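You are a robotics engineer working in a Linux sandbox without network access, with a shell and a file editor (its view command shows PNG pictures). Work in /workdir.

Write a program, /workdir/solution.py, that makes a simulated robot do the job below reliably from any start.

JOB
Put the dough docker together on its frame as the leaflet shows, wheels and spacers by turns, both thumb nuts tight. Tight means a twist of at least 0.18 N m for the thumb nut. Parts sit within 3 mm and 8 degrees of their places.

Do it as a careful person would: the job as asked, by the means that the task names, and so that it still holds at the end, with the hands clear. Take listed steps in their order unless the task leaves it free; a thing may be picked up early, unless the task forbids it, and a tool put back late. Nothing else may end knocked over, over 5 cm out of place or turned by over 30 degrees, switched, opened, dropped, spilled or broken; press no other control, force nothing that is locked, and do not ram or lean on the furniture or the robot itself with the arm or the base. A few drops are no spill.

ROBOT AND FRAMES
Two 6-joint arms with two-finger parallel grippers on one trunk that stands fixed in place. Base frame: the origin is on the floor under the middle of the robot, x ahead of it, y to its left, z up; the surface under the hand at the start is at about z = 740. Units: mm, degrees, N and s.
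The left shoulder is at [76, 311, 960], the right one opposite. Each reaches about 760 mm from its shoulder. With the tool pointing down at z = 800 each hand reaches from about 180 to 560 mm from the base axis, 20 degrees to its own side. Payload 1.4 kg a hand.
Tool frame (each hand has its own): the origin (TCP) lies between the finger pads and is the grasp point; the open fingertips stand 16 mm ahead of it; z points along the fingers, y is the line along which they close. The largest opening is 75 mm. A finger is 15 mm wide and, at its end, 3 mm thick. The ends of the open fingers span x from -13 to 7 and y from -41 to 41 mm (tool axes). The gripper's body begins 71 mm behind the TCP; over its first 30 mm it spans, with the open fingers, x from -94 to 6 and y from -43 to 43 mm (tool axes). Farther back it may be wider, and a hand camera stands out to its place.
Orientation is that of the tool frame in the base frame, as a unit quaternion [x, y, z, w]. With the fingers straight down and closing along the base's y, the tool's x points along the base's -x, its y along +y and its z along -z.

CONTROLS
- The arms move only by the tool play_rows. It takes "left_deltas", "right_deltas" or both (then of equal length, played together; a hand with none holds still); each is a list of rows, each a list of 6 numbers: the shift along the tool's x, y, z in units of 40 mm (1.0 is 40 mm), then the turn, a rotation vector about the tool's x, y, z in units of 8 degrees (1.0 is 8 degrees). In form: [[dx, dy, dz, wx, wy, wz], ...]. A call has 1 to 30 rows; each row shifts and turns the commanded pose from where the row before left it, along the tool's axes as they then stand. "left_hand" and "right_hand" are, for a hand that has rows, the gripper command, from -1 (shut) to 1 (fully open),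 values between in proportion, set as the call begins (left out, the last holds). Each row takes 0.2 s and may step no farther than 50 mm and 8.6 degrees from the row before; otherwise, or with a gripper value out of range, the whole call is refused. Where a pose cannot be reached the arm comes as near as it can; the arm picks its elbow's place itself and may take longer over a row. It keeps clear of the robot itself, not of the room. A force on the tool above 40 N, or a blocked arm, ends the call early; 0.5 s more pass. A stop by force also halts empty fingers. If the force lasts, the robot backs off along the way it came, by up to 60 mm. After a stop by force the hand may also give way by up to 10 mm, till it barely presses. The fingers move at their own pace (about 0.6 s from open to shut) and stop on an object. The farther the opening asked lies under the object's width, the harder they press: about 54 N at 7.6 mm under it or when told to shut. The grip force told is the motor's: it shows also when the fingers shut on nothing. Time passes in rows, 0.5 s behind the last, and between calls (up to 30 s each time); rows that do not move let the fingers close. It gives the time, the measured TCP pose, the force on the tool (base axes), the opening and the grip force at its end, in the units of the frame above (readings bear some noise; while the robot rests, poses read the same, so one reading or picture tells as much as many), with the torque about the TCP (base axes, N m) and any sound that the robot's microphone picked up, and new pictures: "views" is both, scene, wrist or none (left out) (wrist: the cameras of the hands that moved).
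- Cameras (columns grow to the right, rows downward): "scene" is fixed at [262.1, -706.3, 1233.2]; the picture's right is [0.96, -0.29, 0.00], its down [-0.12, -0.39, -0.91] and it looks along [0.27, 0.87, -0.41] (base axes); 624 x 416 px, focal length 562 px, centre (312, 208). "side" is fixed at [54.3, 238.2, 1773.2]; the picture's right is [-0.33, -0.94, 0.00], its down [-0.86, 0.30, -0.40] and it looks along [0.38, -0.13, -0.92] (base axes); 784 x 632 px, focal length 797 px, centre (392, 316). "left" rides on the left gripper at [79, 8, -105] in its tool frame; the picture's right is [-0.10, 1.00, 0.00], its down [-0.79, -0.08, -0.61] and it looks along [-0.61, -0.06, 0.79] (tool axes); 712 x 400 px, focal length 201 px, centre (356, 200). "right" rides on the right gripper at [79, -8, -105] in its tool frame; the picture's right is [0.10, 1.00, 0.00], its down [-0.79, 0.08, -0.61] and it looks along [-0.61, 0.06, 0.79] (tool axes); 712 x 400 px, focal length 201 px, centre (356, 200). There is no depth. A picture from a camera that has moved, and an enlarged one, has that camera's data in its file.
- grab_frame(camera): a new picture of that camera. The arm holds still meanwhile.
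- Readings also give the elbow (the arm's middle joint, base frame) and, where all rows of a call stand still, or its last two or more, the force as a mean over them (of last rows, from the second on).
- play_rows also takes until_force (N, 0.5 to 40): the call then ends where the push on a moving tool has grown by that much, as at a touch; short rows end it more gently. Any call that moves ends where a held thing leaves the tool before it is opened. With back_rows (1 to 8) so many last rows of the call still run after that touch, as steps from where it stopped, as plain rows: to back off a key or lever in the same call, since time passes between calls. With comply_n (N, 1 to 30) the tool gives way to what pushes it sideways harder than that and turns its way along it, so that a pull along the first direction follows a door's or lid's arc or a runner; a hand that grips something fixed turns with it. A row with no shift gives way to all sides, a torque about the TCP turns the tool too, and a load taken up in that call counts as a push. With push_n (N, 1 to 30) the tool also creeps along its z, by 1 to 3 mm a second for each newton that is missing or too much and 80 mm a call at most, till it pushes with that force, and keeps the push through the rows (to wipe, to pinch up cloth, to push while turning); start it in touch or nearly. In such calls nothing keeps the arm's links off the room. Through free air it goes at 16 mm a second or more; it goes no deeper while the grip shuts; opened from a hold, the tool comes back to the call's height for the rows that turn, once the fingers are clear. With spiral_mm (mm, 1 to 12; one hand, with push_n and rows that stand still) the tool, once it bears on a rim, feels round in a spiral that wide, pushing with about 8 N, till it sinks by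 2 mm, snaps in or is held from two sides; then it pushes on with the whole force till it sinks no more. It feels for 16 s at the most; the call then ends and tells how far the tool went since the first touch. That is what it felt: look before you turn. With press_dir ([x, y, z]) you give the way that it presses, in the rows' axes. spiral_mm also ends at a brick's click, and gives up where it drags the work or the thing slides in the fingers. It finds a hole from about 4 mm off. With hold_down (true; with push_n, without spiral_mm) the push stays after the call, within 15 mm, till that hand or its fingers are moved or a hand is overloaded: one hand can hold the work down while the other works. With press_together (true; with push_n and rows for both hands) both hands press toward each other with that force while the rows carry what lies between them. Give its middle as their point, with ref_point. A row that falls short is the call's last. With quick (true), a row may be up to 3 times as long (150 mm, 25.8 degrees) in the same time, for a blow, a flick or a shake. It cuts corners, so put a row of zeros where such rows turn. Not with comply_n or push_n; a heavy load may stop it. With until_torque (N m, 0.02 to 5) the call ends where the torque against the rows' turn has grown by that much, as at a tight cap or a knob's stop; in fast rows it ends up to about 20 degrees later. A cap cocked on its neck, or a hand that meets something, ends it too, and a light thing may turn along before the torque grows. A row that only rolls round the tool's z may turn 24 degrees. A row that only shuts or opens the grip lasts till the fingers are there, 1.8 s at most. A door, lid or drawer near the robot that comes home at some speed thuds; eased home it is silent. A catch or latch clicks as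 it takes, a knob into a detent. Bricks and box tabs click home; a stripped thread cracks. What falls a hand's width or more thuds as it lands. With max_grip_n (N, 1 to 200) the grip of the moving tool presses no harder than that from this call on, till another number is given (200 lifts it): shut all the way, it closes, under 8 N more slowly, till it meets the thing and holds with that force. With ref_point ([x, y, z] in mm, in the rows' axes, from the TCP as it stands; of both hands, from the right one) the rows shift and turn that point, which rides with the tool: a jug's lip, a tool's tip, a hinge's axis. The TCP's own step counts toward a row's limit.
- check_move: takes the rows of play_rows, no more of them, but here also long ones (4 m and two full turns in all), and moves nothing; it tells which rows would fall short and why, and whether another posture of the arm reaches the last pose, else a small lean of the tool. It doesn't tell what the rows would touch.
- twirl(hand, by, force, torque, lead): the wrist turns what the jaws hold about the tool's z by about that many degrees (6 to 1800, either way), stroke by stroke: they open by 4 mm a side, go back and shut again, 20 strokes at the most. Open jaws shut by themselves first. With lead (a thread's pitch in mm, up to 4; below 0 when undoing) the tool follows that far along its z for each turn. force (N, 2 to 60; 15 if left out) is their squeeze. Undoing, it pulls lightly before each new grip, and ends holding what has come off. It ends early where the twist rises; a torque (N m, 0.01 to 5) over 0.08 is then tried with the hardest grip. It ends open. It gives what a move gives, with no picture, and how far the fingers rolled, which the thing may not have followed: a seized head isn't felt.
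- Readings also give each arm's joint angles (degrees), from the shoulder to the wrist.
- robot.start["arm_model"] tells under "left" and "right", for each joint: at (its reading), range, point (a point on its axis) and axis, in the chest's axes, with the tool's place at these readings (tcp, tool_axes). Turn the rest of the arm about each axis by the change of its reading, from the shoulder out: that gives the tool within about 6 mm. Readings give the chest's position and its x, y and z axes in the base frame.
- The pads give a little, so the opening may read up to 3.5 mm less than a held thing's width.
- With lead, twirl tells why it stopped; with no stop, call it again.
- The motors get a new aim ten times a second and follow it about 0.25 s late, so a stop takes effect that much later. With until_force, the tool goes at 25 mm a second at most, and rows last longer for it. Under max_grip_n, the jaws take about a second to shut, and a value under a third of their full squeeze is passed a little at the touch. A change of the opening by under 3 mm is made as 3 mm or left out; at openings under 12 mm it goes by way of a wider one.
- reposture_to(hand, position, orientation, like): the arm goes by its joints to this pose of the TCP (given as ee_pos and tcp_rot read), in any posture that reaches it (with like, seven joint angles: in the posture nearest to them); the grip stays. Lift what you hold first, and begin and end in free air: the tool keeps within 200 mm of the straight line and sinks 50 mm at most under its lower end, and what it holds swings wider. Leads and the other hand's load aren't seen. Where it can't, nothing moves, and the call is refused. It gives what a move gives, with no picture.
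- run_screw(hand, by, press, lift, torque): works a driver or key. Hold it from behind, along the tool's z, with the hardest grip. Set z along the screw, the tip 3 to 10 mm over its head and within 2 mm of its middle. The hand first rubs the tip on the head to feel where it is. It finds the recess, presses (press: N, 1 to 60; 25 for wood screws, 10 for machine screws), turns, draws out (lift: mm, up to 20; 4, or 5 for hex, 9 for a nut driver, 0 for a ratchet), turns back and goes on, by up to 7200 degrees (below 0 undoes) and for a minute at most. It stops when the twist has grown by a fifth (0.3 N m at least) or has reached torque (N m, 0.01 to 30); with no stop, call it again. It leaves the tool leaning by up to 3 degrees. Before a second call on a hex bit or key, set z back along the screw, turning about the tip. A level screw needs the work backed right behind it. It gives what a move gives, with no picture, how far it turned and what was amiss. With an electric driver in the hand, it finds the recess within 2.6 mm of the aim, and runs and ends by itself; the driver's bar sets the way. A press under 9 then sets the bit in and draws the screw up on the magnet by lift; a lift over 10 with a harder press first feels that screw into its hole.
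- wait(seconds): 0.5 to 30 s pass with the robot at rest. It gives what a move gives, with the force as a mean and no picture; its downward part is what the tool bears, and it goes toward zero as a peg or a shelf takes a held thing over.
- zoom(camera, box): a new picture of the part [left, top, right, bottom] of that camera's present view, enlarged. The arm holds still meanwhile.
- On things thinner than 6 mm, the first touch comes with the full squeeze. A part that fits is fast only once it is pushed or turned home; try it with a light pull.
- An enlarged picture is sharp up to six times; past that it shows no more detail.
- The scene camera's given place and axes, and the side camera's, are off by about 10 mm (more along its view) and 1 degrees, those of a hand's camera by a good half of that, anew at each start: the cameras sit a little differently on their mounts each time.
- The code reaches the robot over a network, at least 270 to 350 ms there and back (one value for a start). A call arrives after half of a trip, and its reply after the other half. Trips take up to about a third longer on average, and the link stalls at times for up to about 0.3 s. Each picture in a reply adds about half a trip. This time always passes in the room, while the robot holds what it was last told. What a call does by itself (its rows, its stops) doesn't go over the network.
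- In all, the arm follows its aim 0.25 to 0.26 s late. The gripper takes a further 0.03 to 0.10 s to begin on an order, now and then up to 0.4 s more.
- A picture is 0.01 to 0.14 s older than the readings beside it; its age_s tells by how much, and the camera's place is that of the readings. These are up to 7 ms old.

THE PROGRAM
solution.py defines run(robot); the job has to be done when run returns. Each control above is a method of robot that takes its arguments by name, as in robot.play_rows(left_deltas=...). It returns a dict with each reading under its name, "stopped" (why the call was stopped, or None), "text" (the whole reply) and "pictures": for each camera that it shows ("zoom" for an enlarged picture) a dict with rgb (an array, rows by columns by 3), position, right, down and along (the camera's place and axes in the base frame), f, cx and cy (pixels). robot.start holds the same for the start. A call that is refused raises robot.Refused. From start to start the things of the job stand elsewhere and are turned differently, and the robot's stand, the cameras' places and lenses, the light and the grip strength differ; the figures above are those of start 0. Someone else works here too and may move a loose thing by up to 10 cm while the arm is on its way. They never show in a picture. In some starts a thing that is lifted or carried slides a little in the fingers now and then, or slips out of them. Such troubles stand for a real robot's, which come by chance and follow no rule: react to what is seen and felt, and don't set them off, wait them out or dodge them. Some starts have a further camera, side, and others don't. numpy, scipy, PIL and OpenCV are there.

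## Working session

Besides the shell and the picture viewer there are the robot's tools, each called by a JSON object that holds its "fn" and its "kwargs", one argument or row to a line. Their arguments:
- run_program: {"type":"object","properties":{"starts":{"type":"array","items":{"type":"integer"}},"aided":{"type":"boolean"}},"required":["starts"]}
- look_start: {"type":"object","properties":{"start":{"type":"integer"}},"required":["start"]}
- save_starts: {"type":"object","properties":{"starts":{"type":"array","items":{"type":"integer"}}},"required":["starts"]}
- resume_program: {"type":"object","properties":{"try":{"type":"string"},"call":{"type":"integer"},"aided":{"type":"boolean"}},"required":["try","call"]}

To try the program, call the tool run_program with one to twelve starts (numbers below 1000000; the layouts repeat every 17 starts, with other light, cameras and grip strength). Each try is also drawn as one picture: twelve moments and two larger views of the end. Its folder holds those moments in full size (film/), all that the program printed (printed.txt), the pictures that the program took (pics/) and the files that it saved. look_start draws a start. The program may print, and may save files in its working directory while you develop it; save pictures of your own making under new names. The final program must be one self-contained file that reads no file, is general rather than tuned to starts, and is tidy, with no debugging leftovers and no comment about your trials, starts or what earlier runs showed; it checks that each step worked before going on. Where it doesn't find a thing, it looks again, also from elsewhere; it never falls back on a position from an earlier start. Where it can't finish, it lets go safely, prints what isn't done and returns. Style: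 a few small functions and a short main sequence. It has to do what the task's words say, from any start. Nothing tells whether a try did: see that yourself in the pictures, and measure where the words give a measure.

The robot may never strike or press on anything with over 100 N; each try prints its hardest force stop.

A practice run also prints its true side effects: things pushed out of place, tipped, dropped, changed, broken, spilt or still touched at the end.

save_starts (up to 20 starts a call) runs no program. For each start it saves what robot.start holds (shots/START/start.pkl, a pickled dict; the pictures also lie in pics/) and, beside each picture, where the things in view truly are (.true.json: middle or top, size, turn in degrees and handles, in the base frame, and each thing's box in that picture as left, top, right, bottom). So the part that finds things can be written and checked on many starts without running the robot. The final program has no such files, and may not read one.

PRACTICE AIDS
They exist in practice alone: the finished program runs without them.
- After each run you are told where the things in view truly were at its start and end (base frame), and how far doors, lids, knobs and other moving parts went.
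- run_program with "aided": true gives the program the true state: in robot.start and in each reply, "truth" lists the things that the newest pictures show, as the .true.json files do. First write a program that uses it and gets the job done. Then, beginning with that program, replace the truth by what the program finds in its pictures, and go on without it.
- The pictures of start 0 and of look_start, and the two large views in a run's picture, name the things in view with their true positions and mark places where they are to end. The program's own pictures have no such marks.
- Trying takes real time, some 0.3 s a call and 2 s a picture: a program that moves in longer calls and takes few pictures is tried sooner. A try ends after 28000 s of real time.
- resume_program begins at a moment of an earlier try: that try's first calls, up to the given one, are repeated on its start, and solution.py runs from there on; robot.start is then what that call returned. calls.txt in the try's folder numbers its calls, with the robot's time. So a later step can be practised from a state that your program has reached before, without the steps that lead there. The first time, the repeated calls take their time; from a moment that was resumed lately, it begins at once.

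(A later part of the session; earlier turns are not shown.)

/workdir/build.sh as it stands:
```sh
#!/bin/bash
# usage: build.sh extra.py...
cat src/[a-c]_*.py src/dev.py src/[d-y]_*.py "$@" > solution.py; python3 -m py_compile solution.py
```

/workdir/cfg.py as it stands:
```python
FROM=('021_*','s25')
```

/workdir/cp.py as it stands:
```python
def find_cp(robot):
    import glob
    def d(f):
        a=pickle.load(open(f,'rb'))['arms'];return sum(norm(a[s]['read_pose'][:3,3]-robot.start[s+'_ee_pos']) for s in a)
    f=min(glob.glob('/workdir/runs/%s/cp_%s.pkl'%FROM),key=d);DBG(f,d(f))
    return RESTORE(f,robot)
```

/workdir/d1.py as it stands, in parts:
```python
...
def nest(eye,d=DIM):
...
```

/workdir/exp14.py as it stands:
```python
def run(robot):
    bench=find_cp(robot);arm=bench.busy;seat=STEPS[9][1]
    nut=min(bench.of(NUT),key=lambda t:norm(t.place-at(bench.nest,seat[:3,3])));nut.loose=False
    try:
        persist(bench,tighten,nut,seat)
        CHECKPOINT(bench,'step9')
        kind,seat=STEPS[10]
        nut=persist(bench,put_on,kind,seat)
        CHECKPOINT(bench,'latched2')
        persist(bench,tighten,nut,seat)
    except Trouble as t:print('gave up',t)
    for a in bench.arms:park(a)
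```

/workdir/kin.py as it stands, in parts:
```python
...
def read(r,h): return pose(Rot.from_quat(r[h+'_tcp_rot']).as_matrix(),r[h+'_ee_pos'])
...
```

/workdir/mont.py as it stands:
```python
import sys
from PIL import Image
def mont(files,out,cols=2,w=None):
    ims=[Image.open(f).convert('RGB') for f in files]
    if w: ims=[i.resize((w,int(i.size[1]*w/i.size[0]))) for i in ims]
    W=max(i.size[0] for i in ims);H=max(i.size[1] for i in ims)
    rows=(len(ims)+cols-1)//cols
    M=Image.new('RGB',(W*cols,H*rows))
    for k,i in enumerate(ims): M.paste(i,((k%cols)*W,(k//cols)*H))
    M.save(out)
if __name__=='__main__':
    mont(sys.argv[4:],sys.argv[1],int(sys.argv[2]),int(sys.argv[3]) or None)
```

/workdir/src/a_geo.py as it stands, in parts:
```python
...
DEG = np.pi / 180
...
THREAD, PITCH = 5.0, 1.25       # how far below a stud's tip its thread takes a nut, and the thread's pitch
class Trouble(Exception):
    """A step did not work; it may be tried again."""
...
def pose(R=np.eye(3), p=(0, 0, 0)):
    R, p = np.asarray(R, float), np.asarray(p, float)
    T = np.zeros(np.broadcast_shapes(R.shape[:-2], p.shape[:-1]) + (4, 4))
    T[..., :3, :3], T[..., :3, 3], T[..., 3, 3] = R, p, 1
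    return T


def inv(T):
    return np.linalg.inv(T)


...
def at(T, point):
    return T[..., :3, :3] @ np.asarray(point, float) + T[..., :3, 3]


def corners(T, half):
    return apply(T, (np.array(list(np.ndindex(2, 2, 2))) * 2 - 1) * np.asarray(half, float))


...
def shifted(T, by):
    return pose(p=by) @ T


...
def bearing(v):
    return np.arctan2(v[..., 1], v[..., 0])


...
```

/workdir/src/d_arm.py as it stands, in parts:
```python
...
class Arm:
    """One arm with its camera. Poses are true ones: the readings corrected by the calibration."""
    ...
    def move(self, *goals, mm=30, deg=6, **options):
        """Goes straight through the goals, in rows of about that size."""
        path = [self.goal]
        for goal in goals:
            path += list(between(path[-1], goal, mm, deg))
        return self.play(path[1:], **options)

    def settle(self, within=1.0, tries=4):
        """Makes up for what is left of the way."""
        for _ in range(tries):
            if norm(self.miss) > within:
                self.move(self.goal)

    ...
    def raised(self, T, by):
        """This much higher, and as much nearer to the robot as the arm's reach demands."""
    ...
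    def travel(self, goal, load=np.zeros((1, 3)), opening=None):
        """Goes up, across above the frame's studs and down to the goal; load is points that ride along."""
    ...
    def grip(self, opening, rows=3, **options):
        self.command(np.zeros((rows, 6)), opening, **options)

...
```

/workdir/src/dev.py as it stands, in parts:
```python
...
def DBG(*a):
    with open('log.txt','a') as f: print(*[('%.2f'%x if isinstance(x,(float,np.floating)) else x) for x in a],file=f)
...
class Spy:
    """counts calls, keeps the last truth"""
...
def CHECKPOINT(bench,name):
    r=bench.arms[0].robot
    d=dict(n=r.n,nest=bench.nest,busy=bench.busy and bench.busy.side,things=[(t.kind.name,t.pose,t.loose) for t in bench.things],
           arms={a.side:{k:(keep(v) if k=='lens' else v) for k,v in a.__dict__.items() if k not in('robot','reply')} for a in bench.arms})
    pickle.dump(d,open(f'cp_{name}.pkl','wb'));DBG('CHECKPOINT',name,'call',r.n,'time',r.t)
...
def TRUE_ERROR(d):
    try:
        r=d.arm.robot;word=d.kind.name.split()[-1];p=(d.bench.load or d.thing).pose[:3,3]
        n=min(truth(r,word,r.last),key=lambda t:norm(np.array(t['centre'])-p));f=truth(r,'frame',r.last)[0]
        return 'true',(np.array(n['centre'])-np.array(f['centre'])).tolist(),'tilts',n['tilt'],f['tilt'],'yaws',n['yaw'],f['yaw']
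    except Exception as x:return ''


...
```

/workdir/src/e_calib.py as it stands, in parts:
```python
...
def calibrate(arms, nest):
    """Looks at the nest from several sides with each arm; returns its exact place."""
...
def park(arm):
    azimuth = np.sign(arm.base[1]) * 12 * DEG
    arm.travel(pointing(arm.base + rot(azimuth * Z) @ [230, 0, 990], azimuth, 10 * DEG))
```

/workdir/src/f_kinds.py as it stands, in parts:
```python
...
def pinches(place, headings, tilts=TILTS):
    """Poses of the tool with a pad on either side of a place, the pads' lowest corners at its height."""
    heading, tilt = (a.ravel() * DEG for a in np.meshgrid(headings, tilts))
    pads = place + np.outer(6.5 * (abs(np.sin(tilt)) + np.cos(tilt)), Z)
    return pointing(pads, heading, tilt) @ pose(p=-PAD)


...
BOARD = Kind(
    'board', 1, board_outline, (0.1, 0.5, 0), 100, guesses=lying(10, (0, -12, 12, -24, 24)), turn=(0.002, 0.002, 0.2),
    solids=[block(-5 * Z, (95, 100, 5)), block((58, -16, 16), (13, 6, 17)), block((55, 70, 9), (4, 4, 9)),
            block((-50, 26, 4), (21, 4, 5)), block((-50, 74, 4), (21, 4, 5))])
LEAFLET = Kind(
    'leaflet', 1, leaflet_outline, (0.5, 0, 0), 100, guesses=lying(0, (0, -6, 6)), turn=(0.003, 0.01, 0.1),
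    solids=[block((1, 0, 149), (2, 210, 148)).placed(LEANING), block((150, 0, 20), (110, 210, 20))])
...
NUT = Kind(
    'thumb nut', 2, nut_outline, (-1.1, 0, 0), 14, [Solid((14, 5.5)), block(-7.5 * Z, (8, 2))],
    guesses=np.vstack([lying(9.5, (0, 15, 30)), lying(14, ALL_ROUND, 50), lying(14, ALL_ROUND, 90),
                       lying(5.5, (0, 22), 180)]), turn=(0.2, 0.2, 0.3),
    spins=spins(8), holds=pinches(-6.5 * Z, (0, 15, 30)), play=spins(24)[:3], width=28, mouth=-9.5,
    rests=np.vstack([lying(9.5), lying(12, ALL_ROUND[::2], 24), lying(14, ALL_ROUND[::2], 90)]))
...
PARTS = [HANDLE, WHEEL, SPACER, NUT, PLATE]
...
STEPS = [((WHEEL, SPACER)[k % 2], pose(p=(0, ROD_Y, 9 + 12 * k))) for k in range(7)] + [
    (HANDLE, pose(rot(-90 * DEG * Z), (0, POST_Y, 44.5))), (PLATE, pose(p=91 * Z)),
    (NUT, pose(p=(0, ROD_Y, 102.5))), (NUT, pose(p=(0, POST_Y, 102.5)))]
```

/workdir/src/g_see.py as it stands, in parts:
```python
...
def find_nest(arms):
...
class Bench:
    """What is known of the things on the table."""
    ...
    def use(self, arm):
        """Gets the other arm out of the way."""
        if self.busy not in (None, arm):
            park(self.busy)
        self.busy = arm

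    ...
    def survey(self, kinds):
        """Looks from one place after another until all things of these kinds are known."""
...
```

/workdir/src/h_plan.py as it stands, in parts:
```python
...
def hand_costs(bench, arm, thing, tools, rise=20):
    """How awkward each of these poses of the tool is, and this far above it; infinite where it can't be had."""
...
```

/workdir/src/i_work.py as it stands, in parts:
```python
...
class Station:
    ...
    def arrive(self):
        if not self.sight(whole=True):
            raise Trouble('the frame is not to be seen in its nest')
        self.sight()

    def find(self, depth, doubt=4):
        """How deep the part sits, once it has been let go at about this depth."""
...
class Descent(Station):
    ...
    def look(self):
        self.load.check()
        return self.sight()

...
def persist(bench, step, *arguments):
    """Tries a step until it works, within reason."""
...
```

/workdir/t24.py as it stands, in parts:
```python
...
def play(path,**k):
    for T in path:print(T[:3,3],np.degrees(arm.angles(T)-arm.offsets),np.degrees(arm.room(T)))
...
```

View /workdir/runs/025_start6/film.png

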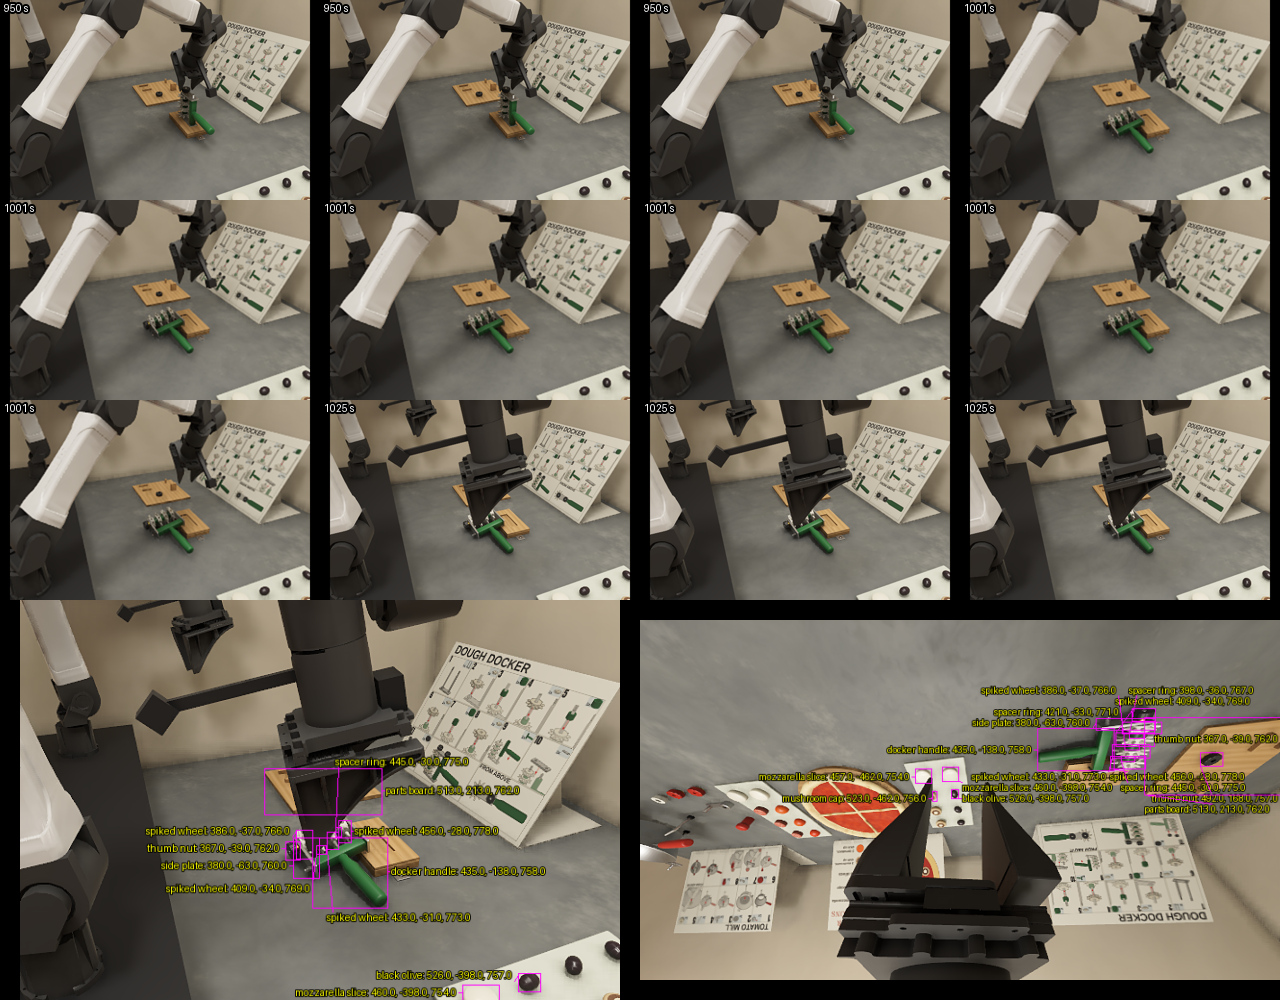

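```bash
cd /workdir; cut -c1-220 runs/025_start6/log.txt | head -30; tail -45 runs/025_start6/calls.txt | head -32 | tr '\n' ';'
```

```text
/workdir/runs/021_start6/cp_s25.pkl 1.91
  sweep left 17
  sweep right 17
  sight 0.86 [1.94 0.89 2.52] [ 0.29  0.12 -1.03] miss [ 1.05  0.52 -0.88] ('true', [1.0, 26.0, 49.0], 'tilts', 0, 0, 'yaws', 173.0, -91.0)
  sight 0.84 [1.91 0.87 2.51] [ 0.35  0.15 -1.01] miss [ 1.05  0.52 -0.88] ('true', [1.0, 26.0, 49.0], 'tilts', 0, 0, 'yaws', 173.0, -91.0)
  sight 0.86 [2.02 0.64 2.24] [ 0.41  0.1  -1.1 ] miss [-0.46  0.33 -1.38] ('true', [1.0, 26.0, 49.0], 'tilts', 0, 0, 'yaws', 173.0, -91.0)
  measure thumb nut 0.94 [-0.01  0.21  0.18] [0.   0.22 1.08]
  found [-0.01  0.21 -0.52] 0.22
  stroke 0 depth 15.02
  STOPPED play_rows stopped in row 14 (right hand): the torque grew by the amount asked; the commanded pose is now the measured one
   turned True 6 25.90 [0. 0. 0.] [0.07, -0.02, -0.03] [0.0, -0.1, 0.6]
  sight 0.70 [ 3.77 -1.27  2.  ] [ 0.32  0.26 -0.91] miss [-1.09  0.74  0.87] ('true', [0.0, 26.0, 49.0], 'tilts', 0, 0, 'yaws', 158.0, -89.0)
  measure thumb nut 0.95 [-1.57  0.26  0.04] [ 0.24  0.38 30.  ]
  found [-1.57  0.28 -0.63] 0.44
  stroke 1 depth 15.13
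  STOPPED play_rows stopped in row 17 (right hand): the held thing left the tool; the commanded pose is now the measured one
   turned True 10 0.00 [0. 0. 0.] [0.0, 0.01, 0.0] [0.0, -0.2, -0.2]
TROUBLE the fingers slipped off the thumb nut
  sweep left 17
  sweep right 17
  sight 0.81 [ 2.19 -1.68  2.2 ] [ 0.11 -0.19  0.2 ] miss [-0.43 -0.24  0.11] ('true', [-1.0, 26.0, 49.0], 'tilts', 0, 0, 'yaws', 159.0, -90.0)
  sight 0.84 [ 2.23 -1.54  2.14] [ 0.15 -0.19  0.17] miss [-0.44 -0.24  0.1 ] ('true', [-1.0, 26.0, 49.0], 'tilts', 0, 0, 'yaws', 159.0, -90.0)
  sight 0.85 [ 1.85 -1.88  2.15] [ 0.25 -0.17  0.18] miss [0.13 0.05 1.53] ('true', [-1.0, 26.0, 49.0], 'tilts', 0, 0, 'yaws', 159.0, -90.0)
  measure thumb nut 0.96 [-0.11  0.45 -0.05] [-0.13  0.18 -0.75]
  found [-0.1   0.45 -0.69] 0.22
  stroke 0 depth 15.19
  STOPPED play_rows stopped in row 22 (right hand): the held thing left the tool; the commanded pose is now the measured one
   turned True 16 0.00 [0. 0. 0.] [0.06, 0.01, 0.05] [2.8, 0.1, 0.2]
TROUBLE the fingers slipped off the thumb nut
  sweep left 17
562 950.1 s play_rows;563 950.5 s zoom;564 951.0 s zoom;565 952.4 s play_rows;566 952.8 s zoom;567 953.5 s zoom;568 955.5 s play_rows;569 956.6 s play_rows;570 957.0 s zoom;571 957.5 s zoom;572 962.8 s play_rows;573 965.5 s play_rows;574 966.5 s play_rows;575 966.9 s zoom;576 967.4 s zoom;577 972.9 s play_rows;578 974.5 s play_rows;579 976.2 s play_rows;580 980.7 s play_rows;581 981.0 s zoom;582 981.6 s zoom;583 983.7 s play_rows;584 984.0 s zoom;585 984.5 s zoom;586 991.5 s play_rows;587 993.1 s play_rows;588 994.7 s play_rows;589 1001.2 s play_rows;590 1001.6 s zoom;591 1003.5 s play_rows;592 1005.0 s play_rows;593 1005.4 s zoom;
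```

```bash
cd /workdir
cat > src/j_nut.py <<'E'
# ---------------------------------------------------------------- tightening a nut

STROKE_STEP = 7         # degrees a row
TWIST = 0.3             # N m beyond the joints' friction


class Screwing(Station):
    """A nut is turned down in strokes: fast ones while it is well above the plate, then row by row."""

    def __init__(self, bench, thing, seat):
        sweeps = {arm: self.sweep(bench, arm, thing, seat) for arm in bench.arms}
        arm = max(sweeps, key=lambda arm: len(sweeps[arm]) + 3 * (arm is bench.busy))
        if len(sweeps[arm]) < 6:
            raise Trouble('there is no room to turn the thumb nut')
        super().__init__(bench, arm, thing, seat)
        self.tools, self.idle, self.near = sweeps[arm], [0.15], False
        self.depth = self.full - (thing.place - at(bench.nest, seat[:3, 3]))[2]

    @staticmethod
    def sweep(bench, arm, thing, seat):
        """The longest clockwise stroke round a seated nut: poses of the tool in the nest's axes."""
        azimuth, best = (arm.azimuth(thing.place) - bearing(bench.nest[:3, 0])) / DEG, []
        for tilt in (38, 43, 47):
            tools = pinches(seat[:3, 3] - 4.5 * Z, azimuth + STROKE_STEP * np.arange(8, -9, -1), [tilt])
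            runs, count = ndimage.label(hand_costs(bench, arm, thing, bench.nest @ tools, 10) < 2.5)
            best = max([best] + [tools[runs == k + 1] for k in range(count)], key=len)
        DBG('  sweep', arm.side, len(best))
        return best

    def path(self, lower=0):
        return self.frame @ shifted(self.tools, (self.full - self.depth - lower) * Z)

    def turn(self, rows, **options):
        """Turns the gripped nut, pressing the frame lightly into its nest; returns the twist beyond friction."""
        self.near |= not self.arm.play(self.path(2)[rows], free=False, **options)
        DBG('   turned', rows[-1], self.arm.opening, self.arm.miss, self.arm.reply[self.arm.side + '_wrist_torque'], self.arm.reply[self.arm.side + '_ft_force'])
        if self.arm.opening < NUT.width - 6:
            raise Trouble('the fingers slipped off the thumb nut')
        self.idle.append(self.arm.reply[self.arm.side + '_wrist_torque'][2])
        return self.idle[-1] - min(np.median(self.idle[:-1]), 0.25)

    def creep(self):
        """A stroke row by row, with a new grip before slipping fingers can roll off; tells whether it ended tight."""
        strained = 0
        for row in range(1, len(self.tools)):
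            twist = self.turn([row])
            if twist > TWIST:
                return True
            strained += twist > TWIST / 3
            if strained == 2:
                strained = 0
                self.arm.grip(NUT.opening)
                self.arm.grip(0, 5)
        return False

    def stroke(self):
        """Grips the nut and turns it; unless it is tight then, opens and goes back."""
        arm, count = self.arm, len(self.tools)
        arm.grip(0, 5, max_grip_n=50)
        if not self.near:
            self.turn(range(count), until_torque=TWIST / 2)
        elif self.creep():
            return True
        row = np.argmin(norm(twist(inv(self.path()) @ arm.pose)[:, 3:], axis=1))
        self.depth += PITCH * STROKE_STEP * row / 360
        arm.play([arm.goal] * 2 + list(self.path()[row::-1]), opening=NUT.opening + 2)
        return False


def tighten(bench, thing, seat):
    work = Screwing(bench, thing, seat)
    arm = work.arm
    bench.use(arm)
    arm.travel(work.path(-25)[0], opening=NUT.opening + 2)
    work.arrive()
    arm.move(work.path()[0], mm=5)
    for count in range(700 // len(work.tools)):
        if count % 4 == 0:
            arm.settle(1.5, 1)
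            work.depth = max(work.find(work.depth), THREAD)
            DBG('  stroke', count, 'depth', work.depth)
        work.near |= work.depth > work.full - 1.5
        if work.stroke():
            arm.grip(NUT.opening + 2)
            depth = work.find(work.full)
            DBG('TIGHT', count, work.depth, depth, 't', arm.robot.t)
            return arm.move(arm.raised(arm.goal, 35), mm=10)
    raise Trouble('the thumb nut would not go tight')


E
./build.sh cfg.py cp.py exp14.py
```

```text
(no output)
```

{"fn": "resume_program", "kwargs": {
  "try": "021_start6",
  "call": 564,
  "aided": true
}}

```text
start 6: the program ran to its end; ended at 1469 s after 352 calls; force stops 0; side effects: none; picture: runs/026_start6/film.png
truly, at the start (base frame, mm): spiked wheel middle [404.0, -139.0, 746.0], turned 17.0 degrees; spacer ring middle [569.0, -7.0, 746.0], turned -107.0 degrees; spiked wheel middle [636.0, -130.0, 746.0], turned -119.0 degrees; spacer ring middle [679.0, -55.0, 746.0], turned 174.0 degrees; spiked wheel middle [323.0, -268.0, 746.0], turned -116.0 degrees; spacer ring middle [416.0, -68.0, 746.0], turned -25.0 degrees; spiked wheel middle [522.0, -273.0, 746.0], turned 124.0 degrees; docker handle middle [510.0, 246.0, 761.0], turned 64.0 degrees; side plate middle [464.0, 263.0, 761.0], turned -90.0 degrees; thumb nut middle [432.0, 68.0, 747.0], turned 65.0 degrees; thumb nut middle [492.0, 168.0, 757.0], turned -96.0 degrees; dough docker frame middle [507.0, -60.0, 810.0], turned -90.0 degrees; mozzarella slice middle [460.0, -398.0, 754.0], turned -30.0 degrees; black olive middle [526.0, -398.0, 757.0], turned 7.0 degrees; mozzarella slice middle [457.0, -462.0, 754.0], turned 30.0 degrees; parts board middle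 [513.0, 213.0, 762.0], turned -90.0 degrees
truly, at the end (base frame, mm): spiked wheel middle [508.0, -34.0, 768.0], turned 18.0 degrees; spacer ring middle [507.0, -33.0, 804.0], turned -53.0 degrees; spiked wheel middle [507.0, -33.0, 816.0], turned -133.0 degrees; spacer ring middle [508.0, -33.0, 828.0], turned 159.0 degrees; spiked wheel middle [508.0, -33.0, 840.0], turned -50.0 degrees; spacer ring middle [507.0, -33.0, 780.0], turned -1.0 degrees; spiked wheel middle [507.0, -33.0, 792.0], turned 143.0 degrees; docker handle middle [505.0, -140.0, 804.0], turned -92.0 degrees; side plate middle [507.0, -59.0, 850.0], turned -93.0 degrees; thumb nut middle [508.0, -34.0, 859.0], turned 155.0 degrees; thumb nut middle [506.0, -86.0, 861.0], turned -153.0 degrees; mozzarella slice middle [460.0, -398.0, 754.0], turned -30.0 degrees; mozzarella slice middle [457.0, -462.0, 754.0], turned 30.0 degrees; black olive middle [526.0, -398.0, 757.0], turned 7.0 degrees; parts board middle [513.0, 213.0, 762.0], turned -90.0 degrees; mushroom cap middle [523.0, -462.0, 756.0], turned 67.0 degrees
```

```bash
cd /workdir; grep -v "  sight\|  measure" runs/026_start6/log.txt | cut -c1-120 | awk '/turned/{n++; printf "%s:%s ",$2,$(NF-3); next} {print}' | sed 's/\]//g'
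```

```text
/workdir/runs/021_start6/cp_s25.pkl 1.91
  sweep left 17
  sweep right 17
  found [ 0.06  0.32 -0.56 0.23
  stroke 0 depth 15.06
1:0.12 2:0.06 3:0.42 4:0.34 5:0.2 6:0.65   found [-0.05 -0.09 -0.54 0.30
TIGHT 0 15.06 15.04 t 971.20
CHECKPOINT step9 call 584 time 974.50
plan th@484,175 l c2.3 t37 h41 t 974.50
  identify thumb nut [484.2  175.21 0.58 None
TROUBLE a thumb nut is no longer where it was
view left (-25, 250, 1040, 22) ['thumb nut'
  identify thumb nut [492.   171.92 0.83 [488.   173.53 755.75
plan th@484,174 l c2.2 t37 h-49 t 989.90
  identify thumb nut [484.02 174.53 0.81 [484.64 175.29 758.58
  neighbour board 0.92 [ 1.59  0.26 -0.87
  approach [ 0.62  0.75 -1.83 0.65 cost 0.75
  at hold [-0.79  0.33 -0.92
  width 26.30
  descent cost 1.16 gap 1 heading -58.45
  peck [ 0.31 -0.14 -5.28
  found [ 0.23 -0.69  9.23 0.22
SEATED thumb nut t 1025.30
CHECKPOINT latched2 call 619 time 1025.30
  sweep left 17
  sweep right 17
  found [0.85 0.34 9.4  0.43
  stroke 0 depth 5.10
16:0.1 16:0.11 16:0.07 16:0.09   found [0.43 0.15 7.87 0.45
  stroke 4 depth 6.63
16:0.08 16:0.07   STOPPED play_rows stopped in row 9 (left hand): the torque grew by the amount asked; the commanded pose is now the mea
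16:-0.05 1:0.08 2:0.11 3:0.07 4:0.04 5:0.06 6:0.07 7:0.07 8:0.09 9:0.02 10:0.13 11:0.09 12:0.09 13:0.05 14:0.06 15:0.06 16:0.08   found [0.57 0.11 6.5  0.45
  stroke 8 depth 8.00
1:0.07 2:0.04 3:0.1 4:0.05 5:0.11 6:0.06 7:0.11 8:0.1 9:0.05 10:0.08 11:0.09 12:0.14 13:0.09 14:0.09 15:0.09 16:0.04 1:0.06 2:0.01 3:0.11 4:0.07 5:-0.02 6:0.14 7:0.06 8:0.08 9:0.1 10:0.03 11:0.06 12:0.09 13:0.1 14:0.09 15:0.04 16:0.09 1:0.06 2:0.07 3:0.1 4:0.06 5:0.1 6:0.05 7:0.09 8:0.03 9:0.09 10:0.13 11:0.13 12:0.05 13:0.11 14:0.11 15:0.07 16:0.03 1:0.09 2:0.11 3:0.05 4:0.13 5:0.06 6:0.11 7:0.06 8:0.09 9:0.11 10:0.11 11:0.08 12:0.04 13:0.07 14:0.08 15:0.06 16:0.08   found [0.52 0.34 5.   0.47
  stroke 12 depth 9.50
1:0.08 2:0.14 3:0.1 4:0.07 5:0.1 6:0.08 7:0.08 8:0.04 9:0.04 10:0.08 11:0.09 12:0.12 13:0.08 14:0.13 15:0.11 16:0.07 1:0.01 2:-0.03 3:0.08 4:0.13 5:-0.01 6:0.05 7:0.07 8:0.09 9:0.12 10:0.1 11:0.12 12:0.06 13:0.09 14:0.08 15:0.05 16:0.03 1:0.07 2:0.09 3:0.1 4:0.06 5:0.1 6:0.08 7:0.08 8:0.0 9:0.07 10:0.1 11:0.11 12:0.07 13:0.1 14:0.06 15:0.08 16:0.0 1:0.08 2:0.06 3:0.1 4:0.12 5:0.06 6:0.13 7:0.1 8:0.07 9:0.08 10:0.08 11:0.07 12:0.07 13:0.06 14:0.08 15:0.12 16:0.12   found [0.21 0.2  3.33 0.36
  stroke 16 depth 11.17
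1:0.05 2:0.08 3:0.08 4:0.06 5:0.11 6:0.07 7:0.04 8:0.1 9:0.11 10:0.03 11:0.1 12:0.08 13:0.06 14:0.12 15:0.09 16:0.07 1:0.04 2:0.06 3:0.09 4:0.04 5:0.07 6:0.08 7:0.14 8:0.12 9:0.08 10:0.1 11:0.06 12:0.06 13:0.1 14:0.09 15:0.08 16:0.09 1:-0.06 2:0.07 3:0.02 4:0.07 5:0.11 6:0.07 7:0.08 8:0.06 9:0.03 10:0.07 11:0.09 12:0.07 13:0.11 14:0.07 15:0.06 16:0.04 1:0.1 2:0.08 3:0.07 4:0.07 5:0.06 6:0.07 7:0.06 8:0.14 9:0.11 10:0.09 11:0.09 12:0.07 13:0.13 14:0.13 15:0.12 16:0.16   found [-1.29 -0.75  2.06 0.25
  stroke 20 depth 12.44
1:0.13 2:0.23 3:0.15 4:0.26 5:0.2 6:0.29 7:0.26 8:0.37 9:0.39   found [-0.65 -0.06  1.83 0.46
TIGHT 20 12.44 12.67 t 1459.70
```

```bash
cd /workdir; tail -36 runs/026_start6/log.txt | cut -c1-200; grep "  sight" runs/026_start6/log.txt | tail -9 | cut -c1-200; ls runs/026_start6/*.jpg | tail -5; cat runs/026_start6/printed.txt
```

```text
   turned 14 25.60 [0.75 0.01 1.3 ] [-0.1, -0.02, 0.07] [-4.5, 3.0, -1.0]
   turned 15 25.60 [0.78 0.11 1.22] [-0.01, 0.01, 0.06] [-4.6, 2.6, -0.8]
   turned 16 25.60 [ 0.63 -0.97  2.12] [-0.07, 0.03, 0.04] [1.9, -0.6, 0.4]
   turned 1 25.60 [1.59 1.54 4.02] [0.0, 0.07, 0.1] [4.8, -8.3, 1.7]
   turned 2 25.60 [1.33 1.04 3.81] [-0.03, 0.08, 0.08] [2.9, -4.2, 2.2]
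   turned 3 25.60 [1.25 1.44 2.95] [-0.08, 0.06, 0.07] [-2.2, 2.8, 0.7]
   turned 4 25.60 [1.3  1.3  3.61] [-0.03, 0.08, 0.07] [1.5, -1.5, 1.4]
   turned 5 25.60 [0.69 1.39 3.32] [-0.05, 0.2, 0.06] [1.5, -1.6, 1.4]
   turned 6 25.60 [1.25 1.3  2.77] [-0.05, 0.09, 0.07] [-1.7, 2.5, 0.6]
   turned 7 25.60 [0.71 0.27 3.06] [0.02, 0.25, 0.06] [1.9, -1.9, 1.7]
   turned 8 25.60 [1.08 1.12 3.39] [-0.08, 0.0, 0.14] [4.6, -4.6, -1.1]
   turned 9 25.60 [0.75 1.27 2.29] [-0.11, 0.05, 0.11] [-2.4, 2.3, -0.1]
   turned 10 25.60 [0.62 0.73 2.42] [-0.07, 0.06, 0.09] [-2.1, 0.5, 0.7]
   turned 11 25.60 [0.93 0.7  2.19] [-0.15, -0.08, 0.09] [-5.4, 3.5, -0.5]
   turned 12 25.60 [0.89 0.84 2.09] [-0.08, -0.01, 0.07] [-4.7, 2.5, 0.1]
   turned 13 25.60 [1.45 1.57 1.78] [-0.05, -0.03, 0.13] [-7.3, 4.8, 1.0]
   turned 14 25.60 [0.83 0.41 1.8 ] [-0.11, 0.02, 0.13] [-5.6, 3.7, -0.6]
   turned 15 25.60 [0.97 0.4  1.99] [-0.11, 0.06, 0.12] [-7.3, 3.8, 0.1]
   turned 16 25.60 [ 0.17 -1.87  1.94] [-0.16, 0.01, 0.16] [-8.1, 5.3, 0.7]
  sight 0.74 [ 2.01 -0.87  1.32] [ 0.02  0.22 -0.55] miss [ 0.81 -1.39 -1.19] ('true', [0.0, -26.0, 51.0], 'tilts', 0, 0, 'yaws', -99.0, -91.0)
  measure thumb nut 0.97 [-1.28 -0.77  0.29] [ 0.23 -0.11  5.77]
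  found [-1.29 -0.75  2.06] 0.25
  stroke 20 depth 12.44
   turned 1 25.90 [0.2  1.16 1.84] [-0.08, 0.08, 0.13] [2.8, -6.3, 1.4]
   turned 2 25.90 [0.01 1.55 1.72] [-0.04, -0.02, 0.23] [5.2, -6.2, 0.3]
   turned 3 25.90 [-0.45  1.36  0.79] [-0.11, -0.05, 0.15] [-2.7, 3.2, 0.1]
   turned 4 25.90 [0.23 1.6  1.71] [-0.05, 0.04, 0.26] [3.5, -5.1, -0.2]
   turned 5 25.90 [0.82 0.95 0.87] [-0.08, 0.02, 0.2] [1.3, -2.8, 1.2]
   turned 6 25.90 [0.6  0.91 0.86] [0.0, 0.02, 0.29] [1.3, -3.4, -0.4]
   turned 7 25.60 [1.73 0.62 1.26] [0.07, -0.02, 0.26] [-1.2, -1.0, -0.4]
   turned 8 25.60 [1.68 0.46 1.02] [0.03, -0.17, 0.37] [-2.8, 2.1, 0.4]
   turned 9 25.60 [0.54 0.49 0.24] [0.11, 0.06, 0.39] [-2.5, 0.4, 1.0]
  sight 0.72 [1.52 0.8  1.05] [-0.05  0.25 -0.54] miss [ 0.08 -0.08  0.78] ('true', [-1.0, -26.0, 51.0], 'tilts', 0, 0, 'yaws', -153.0, -91.0)
  measure thumb nut 0.95 [-0.64 -0.07  1.83] [-0.08 -0.46 34.89]
  found [-0.65 -0.06  1.83] 0.46
TIGHT 20 12.44 12.67 t 1459.70
  sight 0.88 [ 0.53 -0.91  1.71] [-0.08  0.04 -0.57] miss [ 0.72 -0.01 -2.95] ('true', [0.0, -26.0, 59.0], 'tilts', 0, 0, 'yaws', -91.0, -91.0)
  sight 0.87 [ 0.45 -0.95  1.49] [ 0.16  0.24 -0.65] miss [ 0.72 -0.01 -2.94] ('true', [0.0, -26.0, 59.0], 'tilts', 0, 0, 'yaws', -91.0, -91.0)
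  sight 0.82 [ 0.36 -0.15  1.78] [ 0.21  0.38 -0.69] miss [-0.09  1.2  -3.86] ('true', [0.0, -26.0, 59.0], 'tilts', 0, 0, 'yaws', -91.0, -91.0)
  sight 0.81 [-0.22 -1.77  1.31] [ 0.18  0.42 -0.66] miss [ 0.23 -0.95  0.56] ('true', [-1.0, -26.0, 57.0], 'tilts', 0, 0, 'yaws', -177.0, -91.0)
  sight 0.83 [-0.34 -2.01  1.46] [ 0.1   0.41 -0.61] miss [ 1.34  0.15 -0.49] ('true', [-1.0, -26.0, 56.0], 'tilts', 0, 0, 'yaws', 157.0, -91.0)
  sight 0.85 [-0.27 -1.82  1.52] [ 0.1   0.44 -0.6 ] miss [ 0.5  -1.26  0.74] ('true', [0.0, -26.0, 55.0], 'tilts', 0, 0, 'yaws', 72.0, -91.0)
  sight 0.83 [ 0.33 -1.63  1.7 ] [-0.01  0.35 -0.55] miss [ 0.77 -1.61  0.38] ('true', [0.0, -26.0, 53.0], 'tilts', 0, 0, 'yaws', -14.0, -91.0)
  sight 0.74 [ 2.01 -0.87  1.32] [ 0.02  0.22 -0.55] miss [ 0.81 -1.39 -1.19] ('true', [0.0, -26.0, 51.0], 'tilts', 0, 0, 'yaws', -99.0, -91.0)
  sight 0.72 [1.52 0.8  1.05] [-0.05  0.25 -0.54] miss [ 0.08 -0.08  0.78] ('true', [-1.0, -26.0, 51.0], 'tilts', 0, 0, 'yaws', -153.0, -91.0)
runs/026_start6/v032_m_thumb.jpg
runs/026_start6/v033_tips.jpg
runs/026_start6/v034_m_thumb.jpg
runs/026_start6/v035_tips.jpg
runs/026_start6/v036_m_thumb.jpg
```

```bash
cd /workdir; ls *.png pics | head -40; ls runs/002_start4 runs/003_start0 | head -40
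```

```text
a.png
b.png
m_scene0.png
m_scene1.png
m_side0.png
m_side1.png
n0.png
n11.png
n2.png
n7.png

pics:
runs/002_start4:
calls.txt
film
film.png
pics
printed.txt
solution.py
z_board.png
z_board_s.png
z_frame.png
z_frame_s.png
z_leaf.png
z_leaf1.png
z_leaf2.png
z_leaf3.png
z_leaf4.png

runs/003_start0:
calls.txt
film
film.png
log.pkl
pics
printed.txt
solution.py
```

```bash
cd /workdir; python3 mont.py a.png 2 712 runs/002_start4/z_leaf.png runs/002_start4/z_leaf4.png runs/026_start6/v036_m_thumb.jpg runs/026_start6/v035_tips.jpg
```

```text
(no output)
```

View /workdir/a.png

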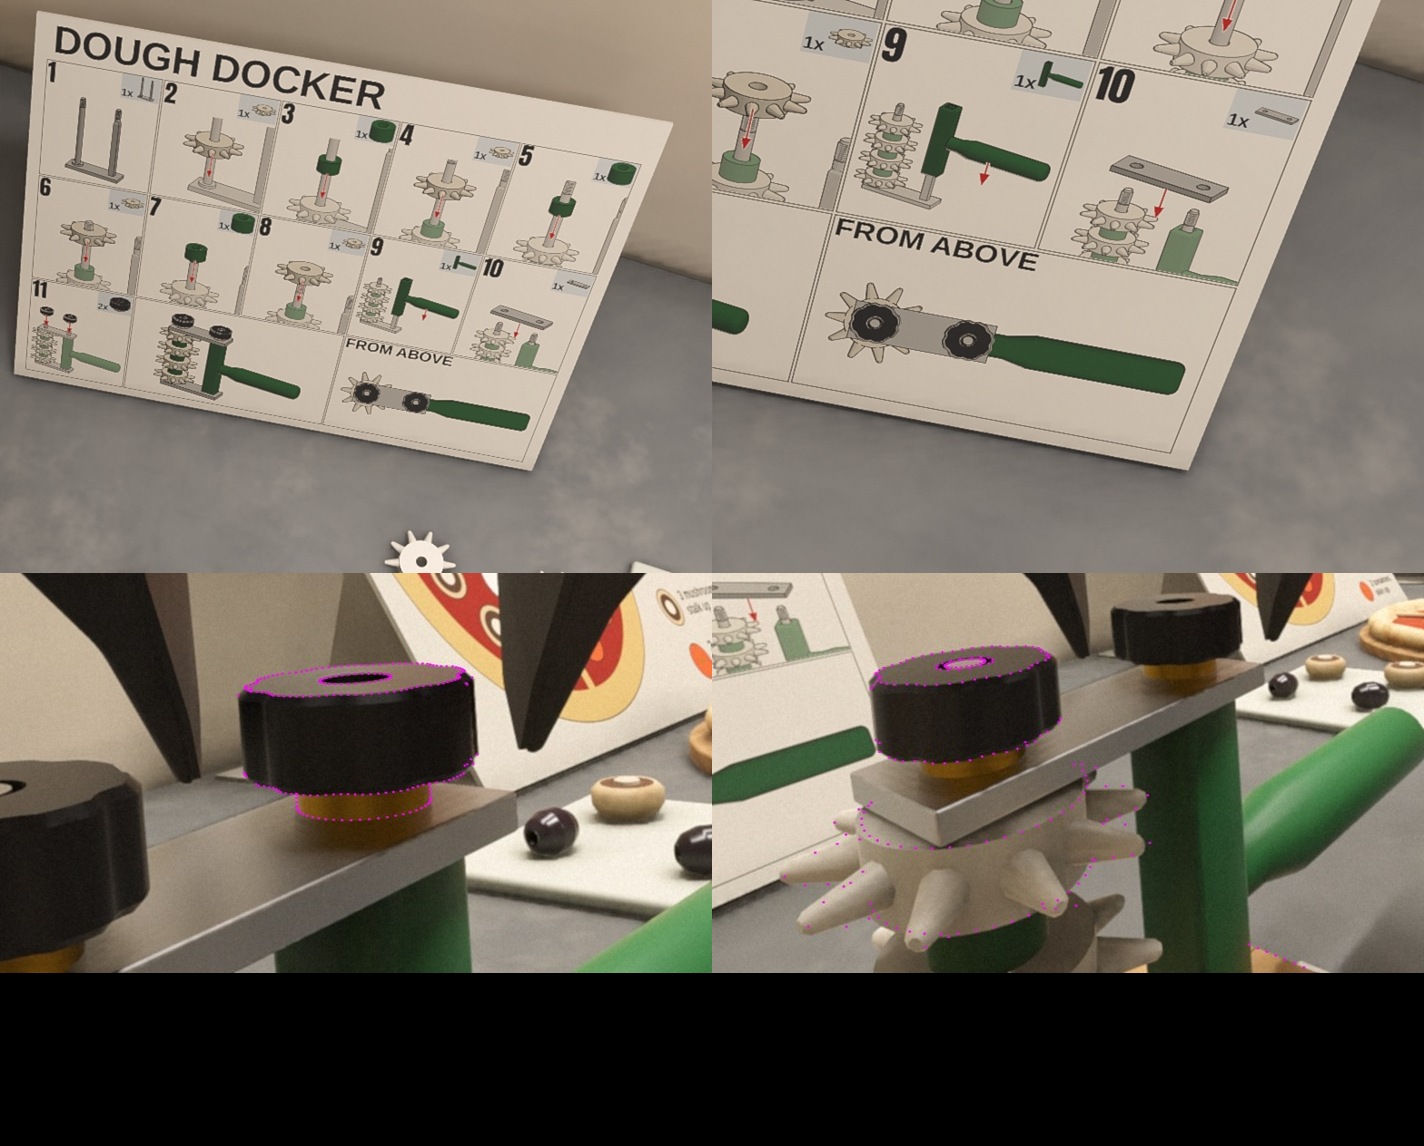

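```bash
cd /workdir
python3 - <<'E'
def sub(f,a,b):
    s=open(f).read();assert s.count(a)==1,(f,a,s.count(a));open(f,'w').write(s.replace(a,b))
f='src/j_nut.py'
sub(f,'''        self.near |= not self.arm.play(self.path(2)[rows], free=False, **options)
''','''        ran = self.arm.play(self.path(2)[rows], free=False, **options)
''')
sub(f,'''        return self.idle[-1] - min(np.median(self.idle[:-1]), 0.25)
''','''        twist = self.idle[-1] - min(np.median(self.idle[:-1]), 0.25)
        self.wary |= not ran or twist > TWIST / 3
        PROBE(self, twist)
        return twist
''')
sub(f,"self.tools, self.idle, self.near = sweeps[arm], [0.15], False","self.tools, self.idle, self.wary = sweeps[arm], [0.1], True")
sub(f,'''        if not self.near:
            self.turn(range(count), until_torque=TWIST / 2)
''','''        fast, self.wary = not self.wary and self.depth < self.full - 2.7, False
        if fast:
            self.turn(range(count), until_torque=0.25)
''')
sub(f,"        work.near |= work.depth > work.full - 1.5\n","")
sub(f,"            if twist > TWIST:\n","            if twist > 0.55:\n")
sub(f,"self.tools, self.idle, self.wary = sweeps[arm], [0.1], True","self.tools, self.idle, self.wary = sweeps[arm], [0.1], False")
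sub(f,"            depth = work.find(work.full)\n","            depth = work.find(work.depth)\n")
E
cat >> src/dev.py <<'E'


def PROBE(w,twist):
    if twist>.09 and 'truth' in w.arm.robot.start:
        w.arm.look(corners(pose(p=w.thing.place),(30,30,20)));DBG('    probe',twist,w.depth,TRUE_ERROR(w))
E
cat > exp16.py <<'E'
def run(robot):
    import os
    robot=Spy(robot);DBG(os.getcwd())
    try:n=int(os.getcwd().split('start')[-1].split('/')[0])
    except ValueError:n=int(abs(robot.start['left_ee_pos'][0])*10)
    steps=STEPS[9:] if n==6 else STEPS if n%2 else STEPS[:9]+STEPS[:8:-1]
    arms=[Arm(robot,h) for h in('left','right')]
    for a in arms:park(a)
    nest=find_nest(arms);nest=calibrate(arms,nest);DBG('nest',nest[:3,3],robot.t)
    bench=Bench(arms,nest);bench.survey([LEAFLET,BOARD]+PARTS)
    CHECKPOINT(bench,'survey')
    try:
        for k,(kind,seat) in enumerate(steps):
            thing=persist(bench,put_on,kind,seat)
            if kind is NUT:
                CHECKPOINT(bench,f'latched{k}')
                persist(bench,tighten,thing,seat)
            CHECKPOINT(bench,f'step{k}')
    except Trouble as t:print('gave up',k,t)
    for a in arms:park(a)
    print(robot.t,time.process_time())
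E
./build.sh exp16.py
```

```text
(no output)
```

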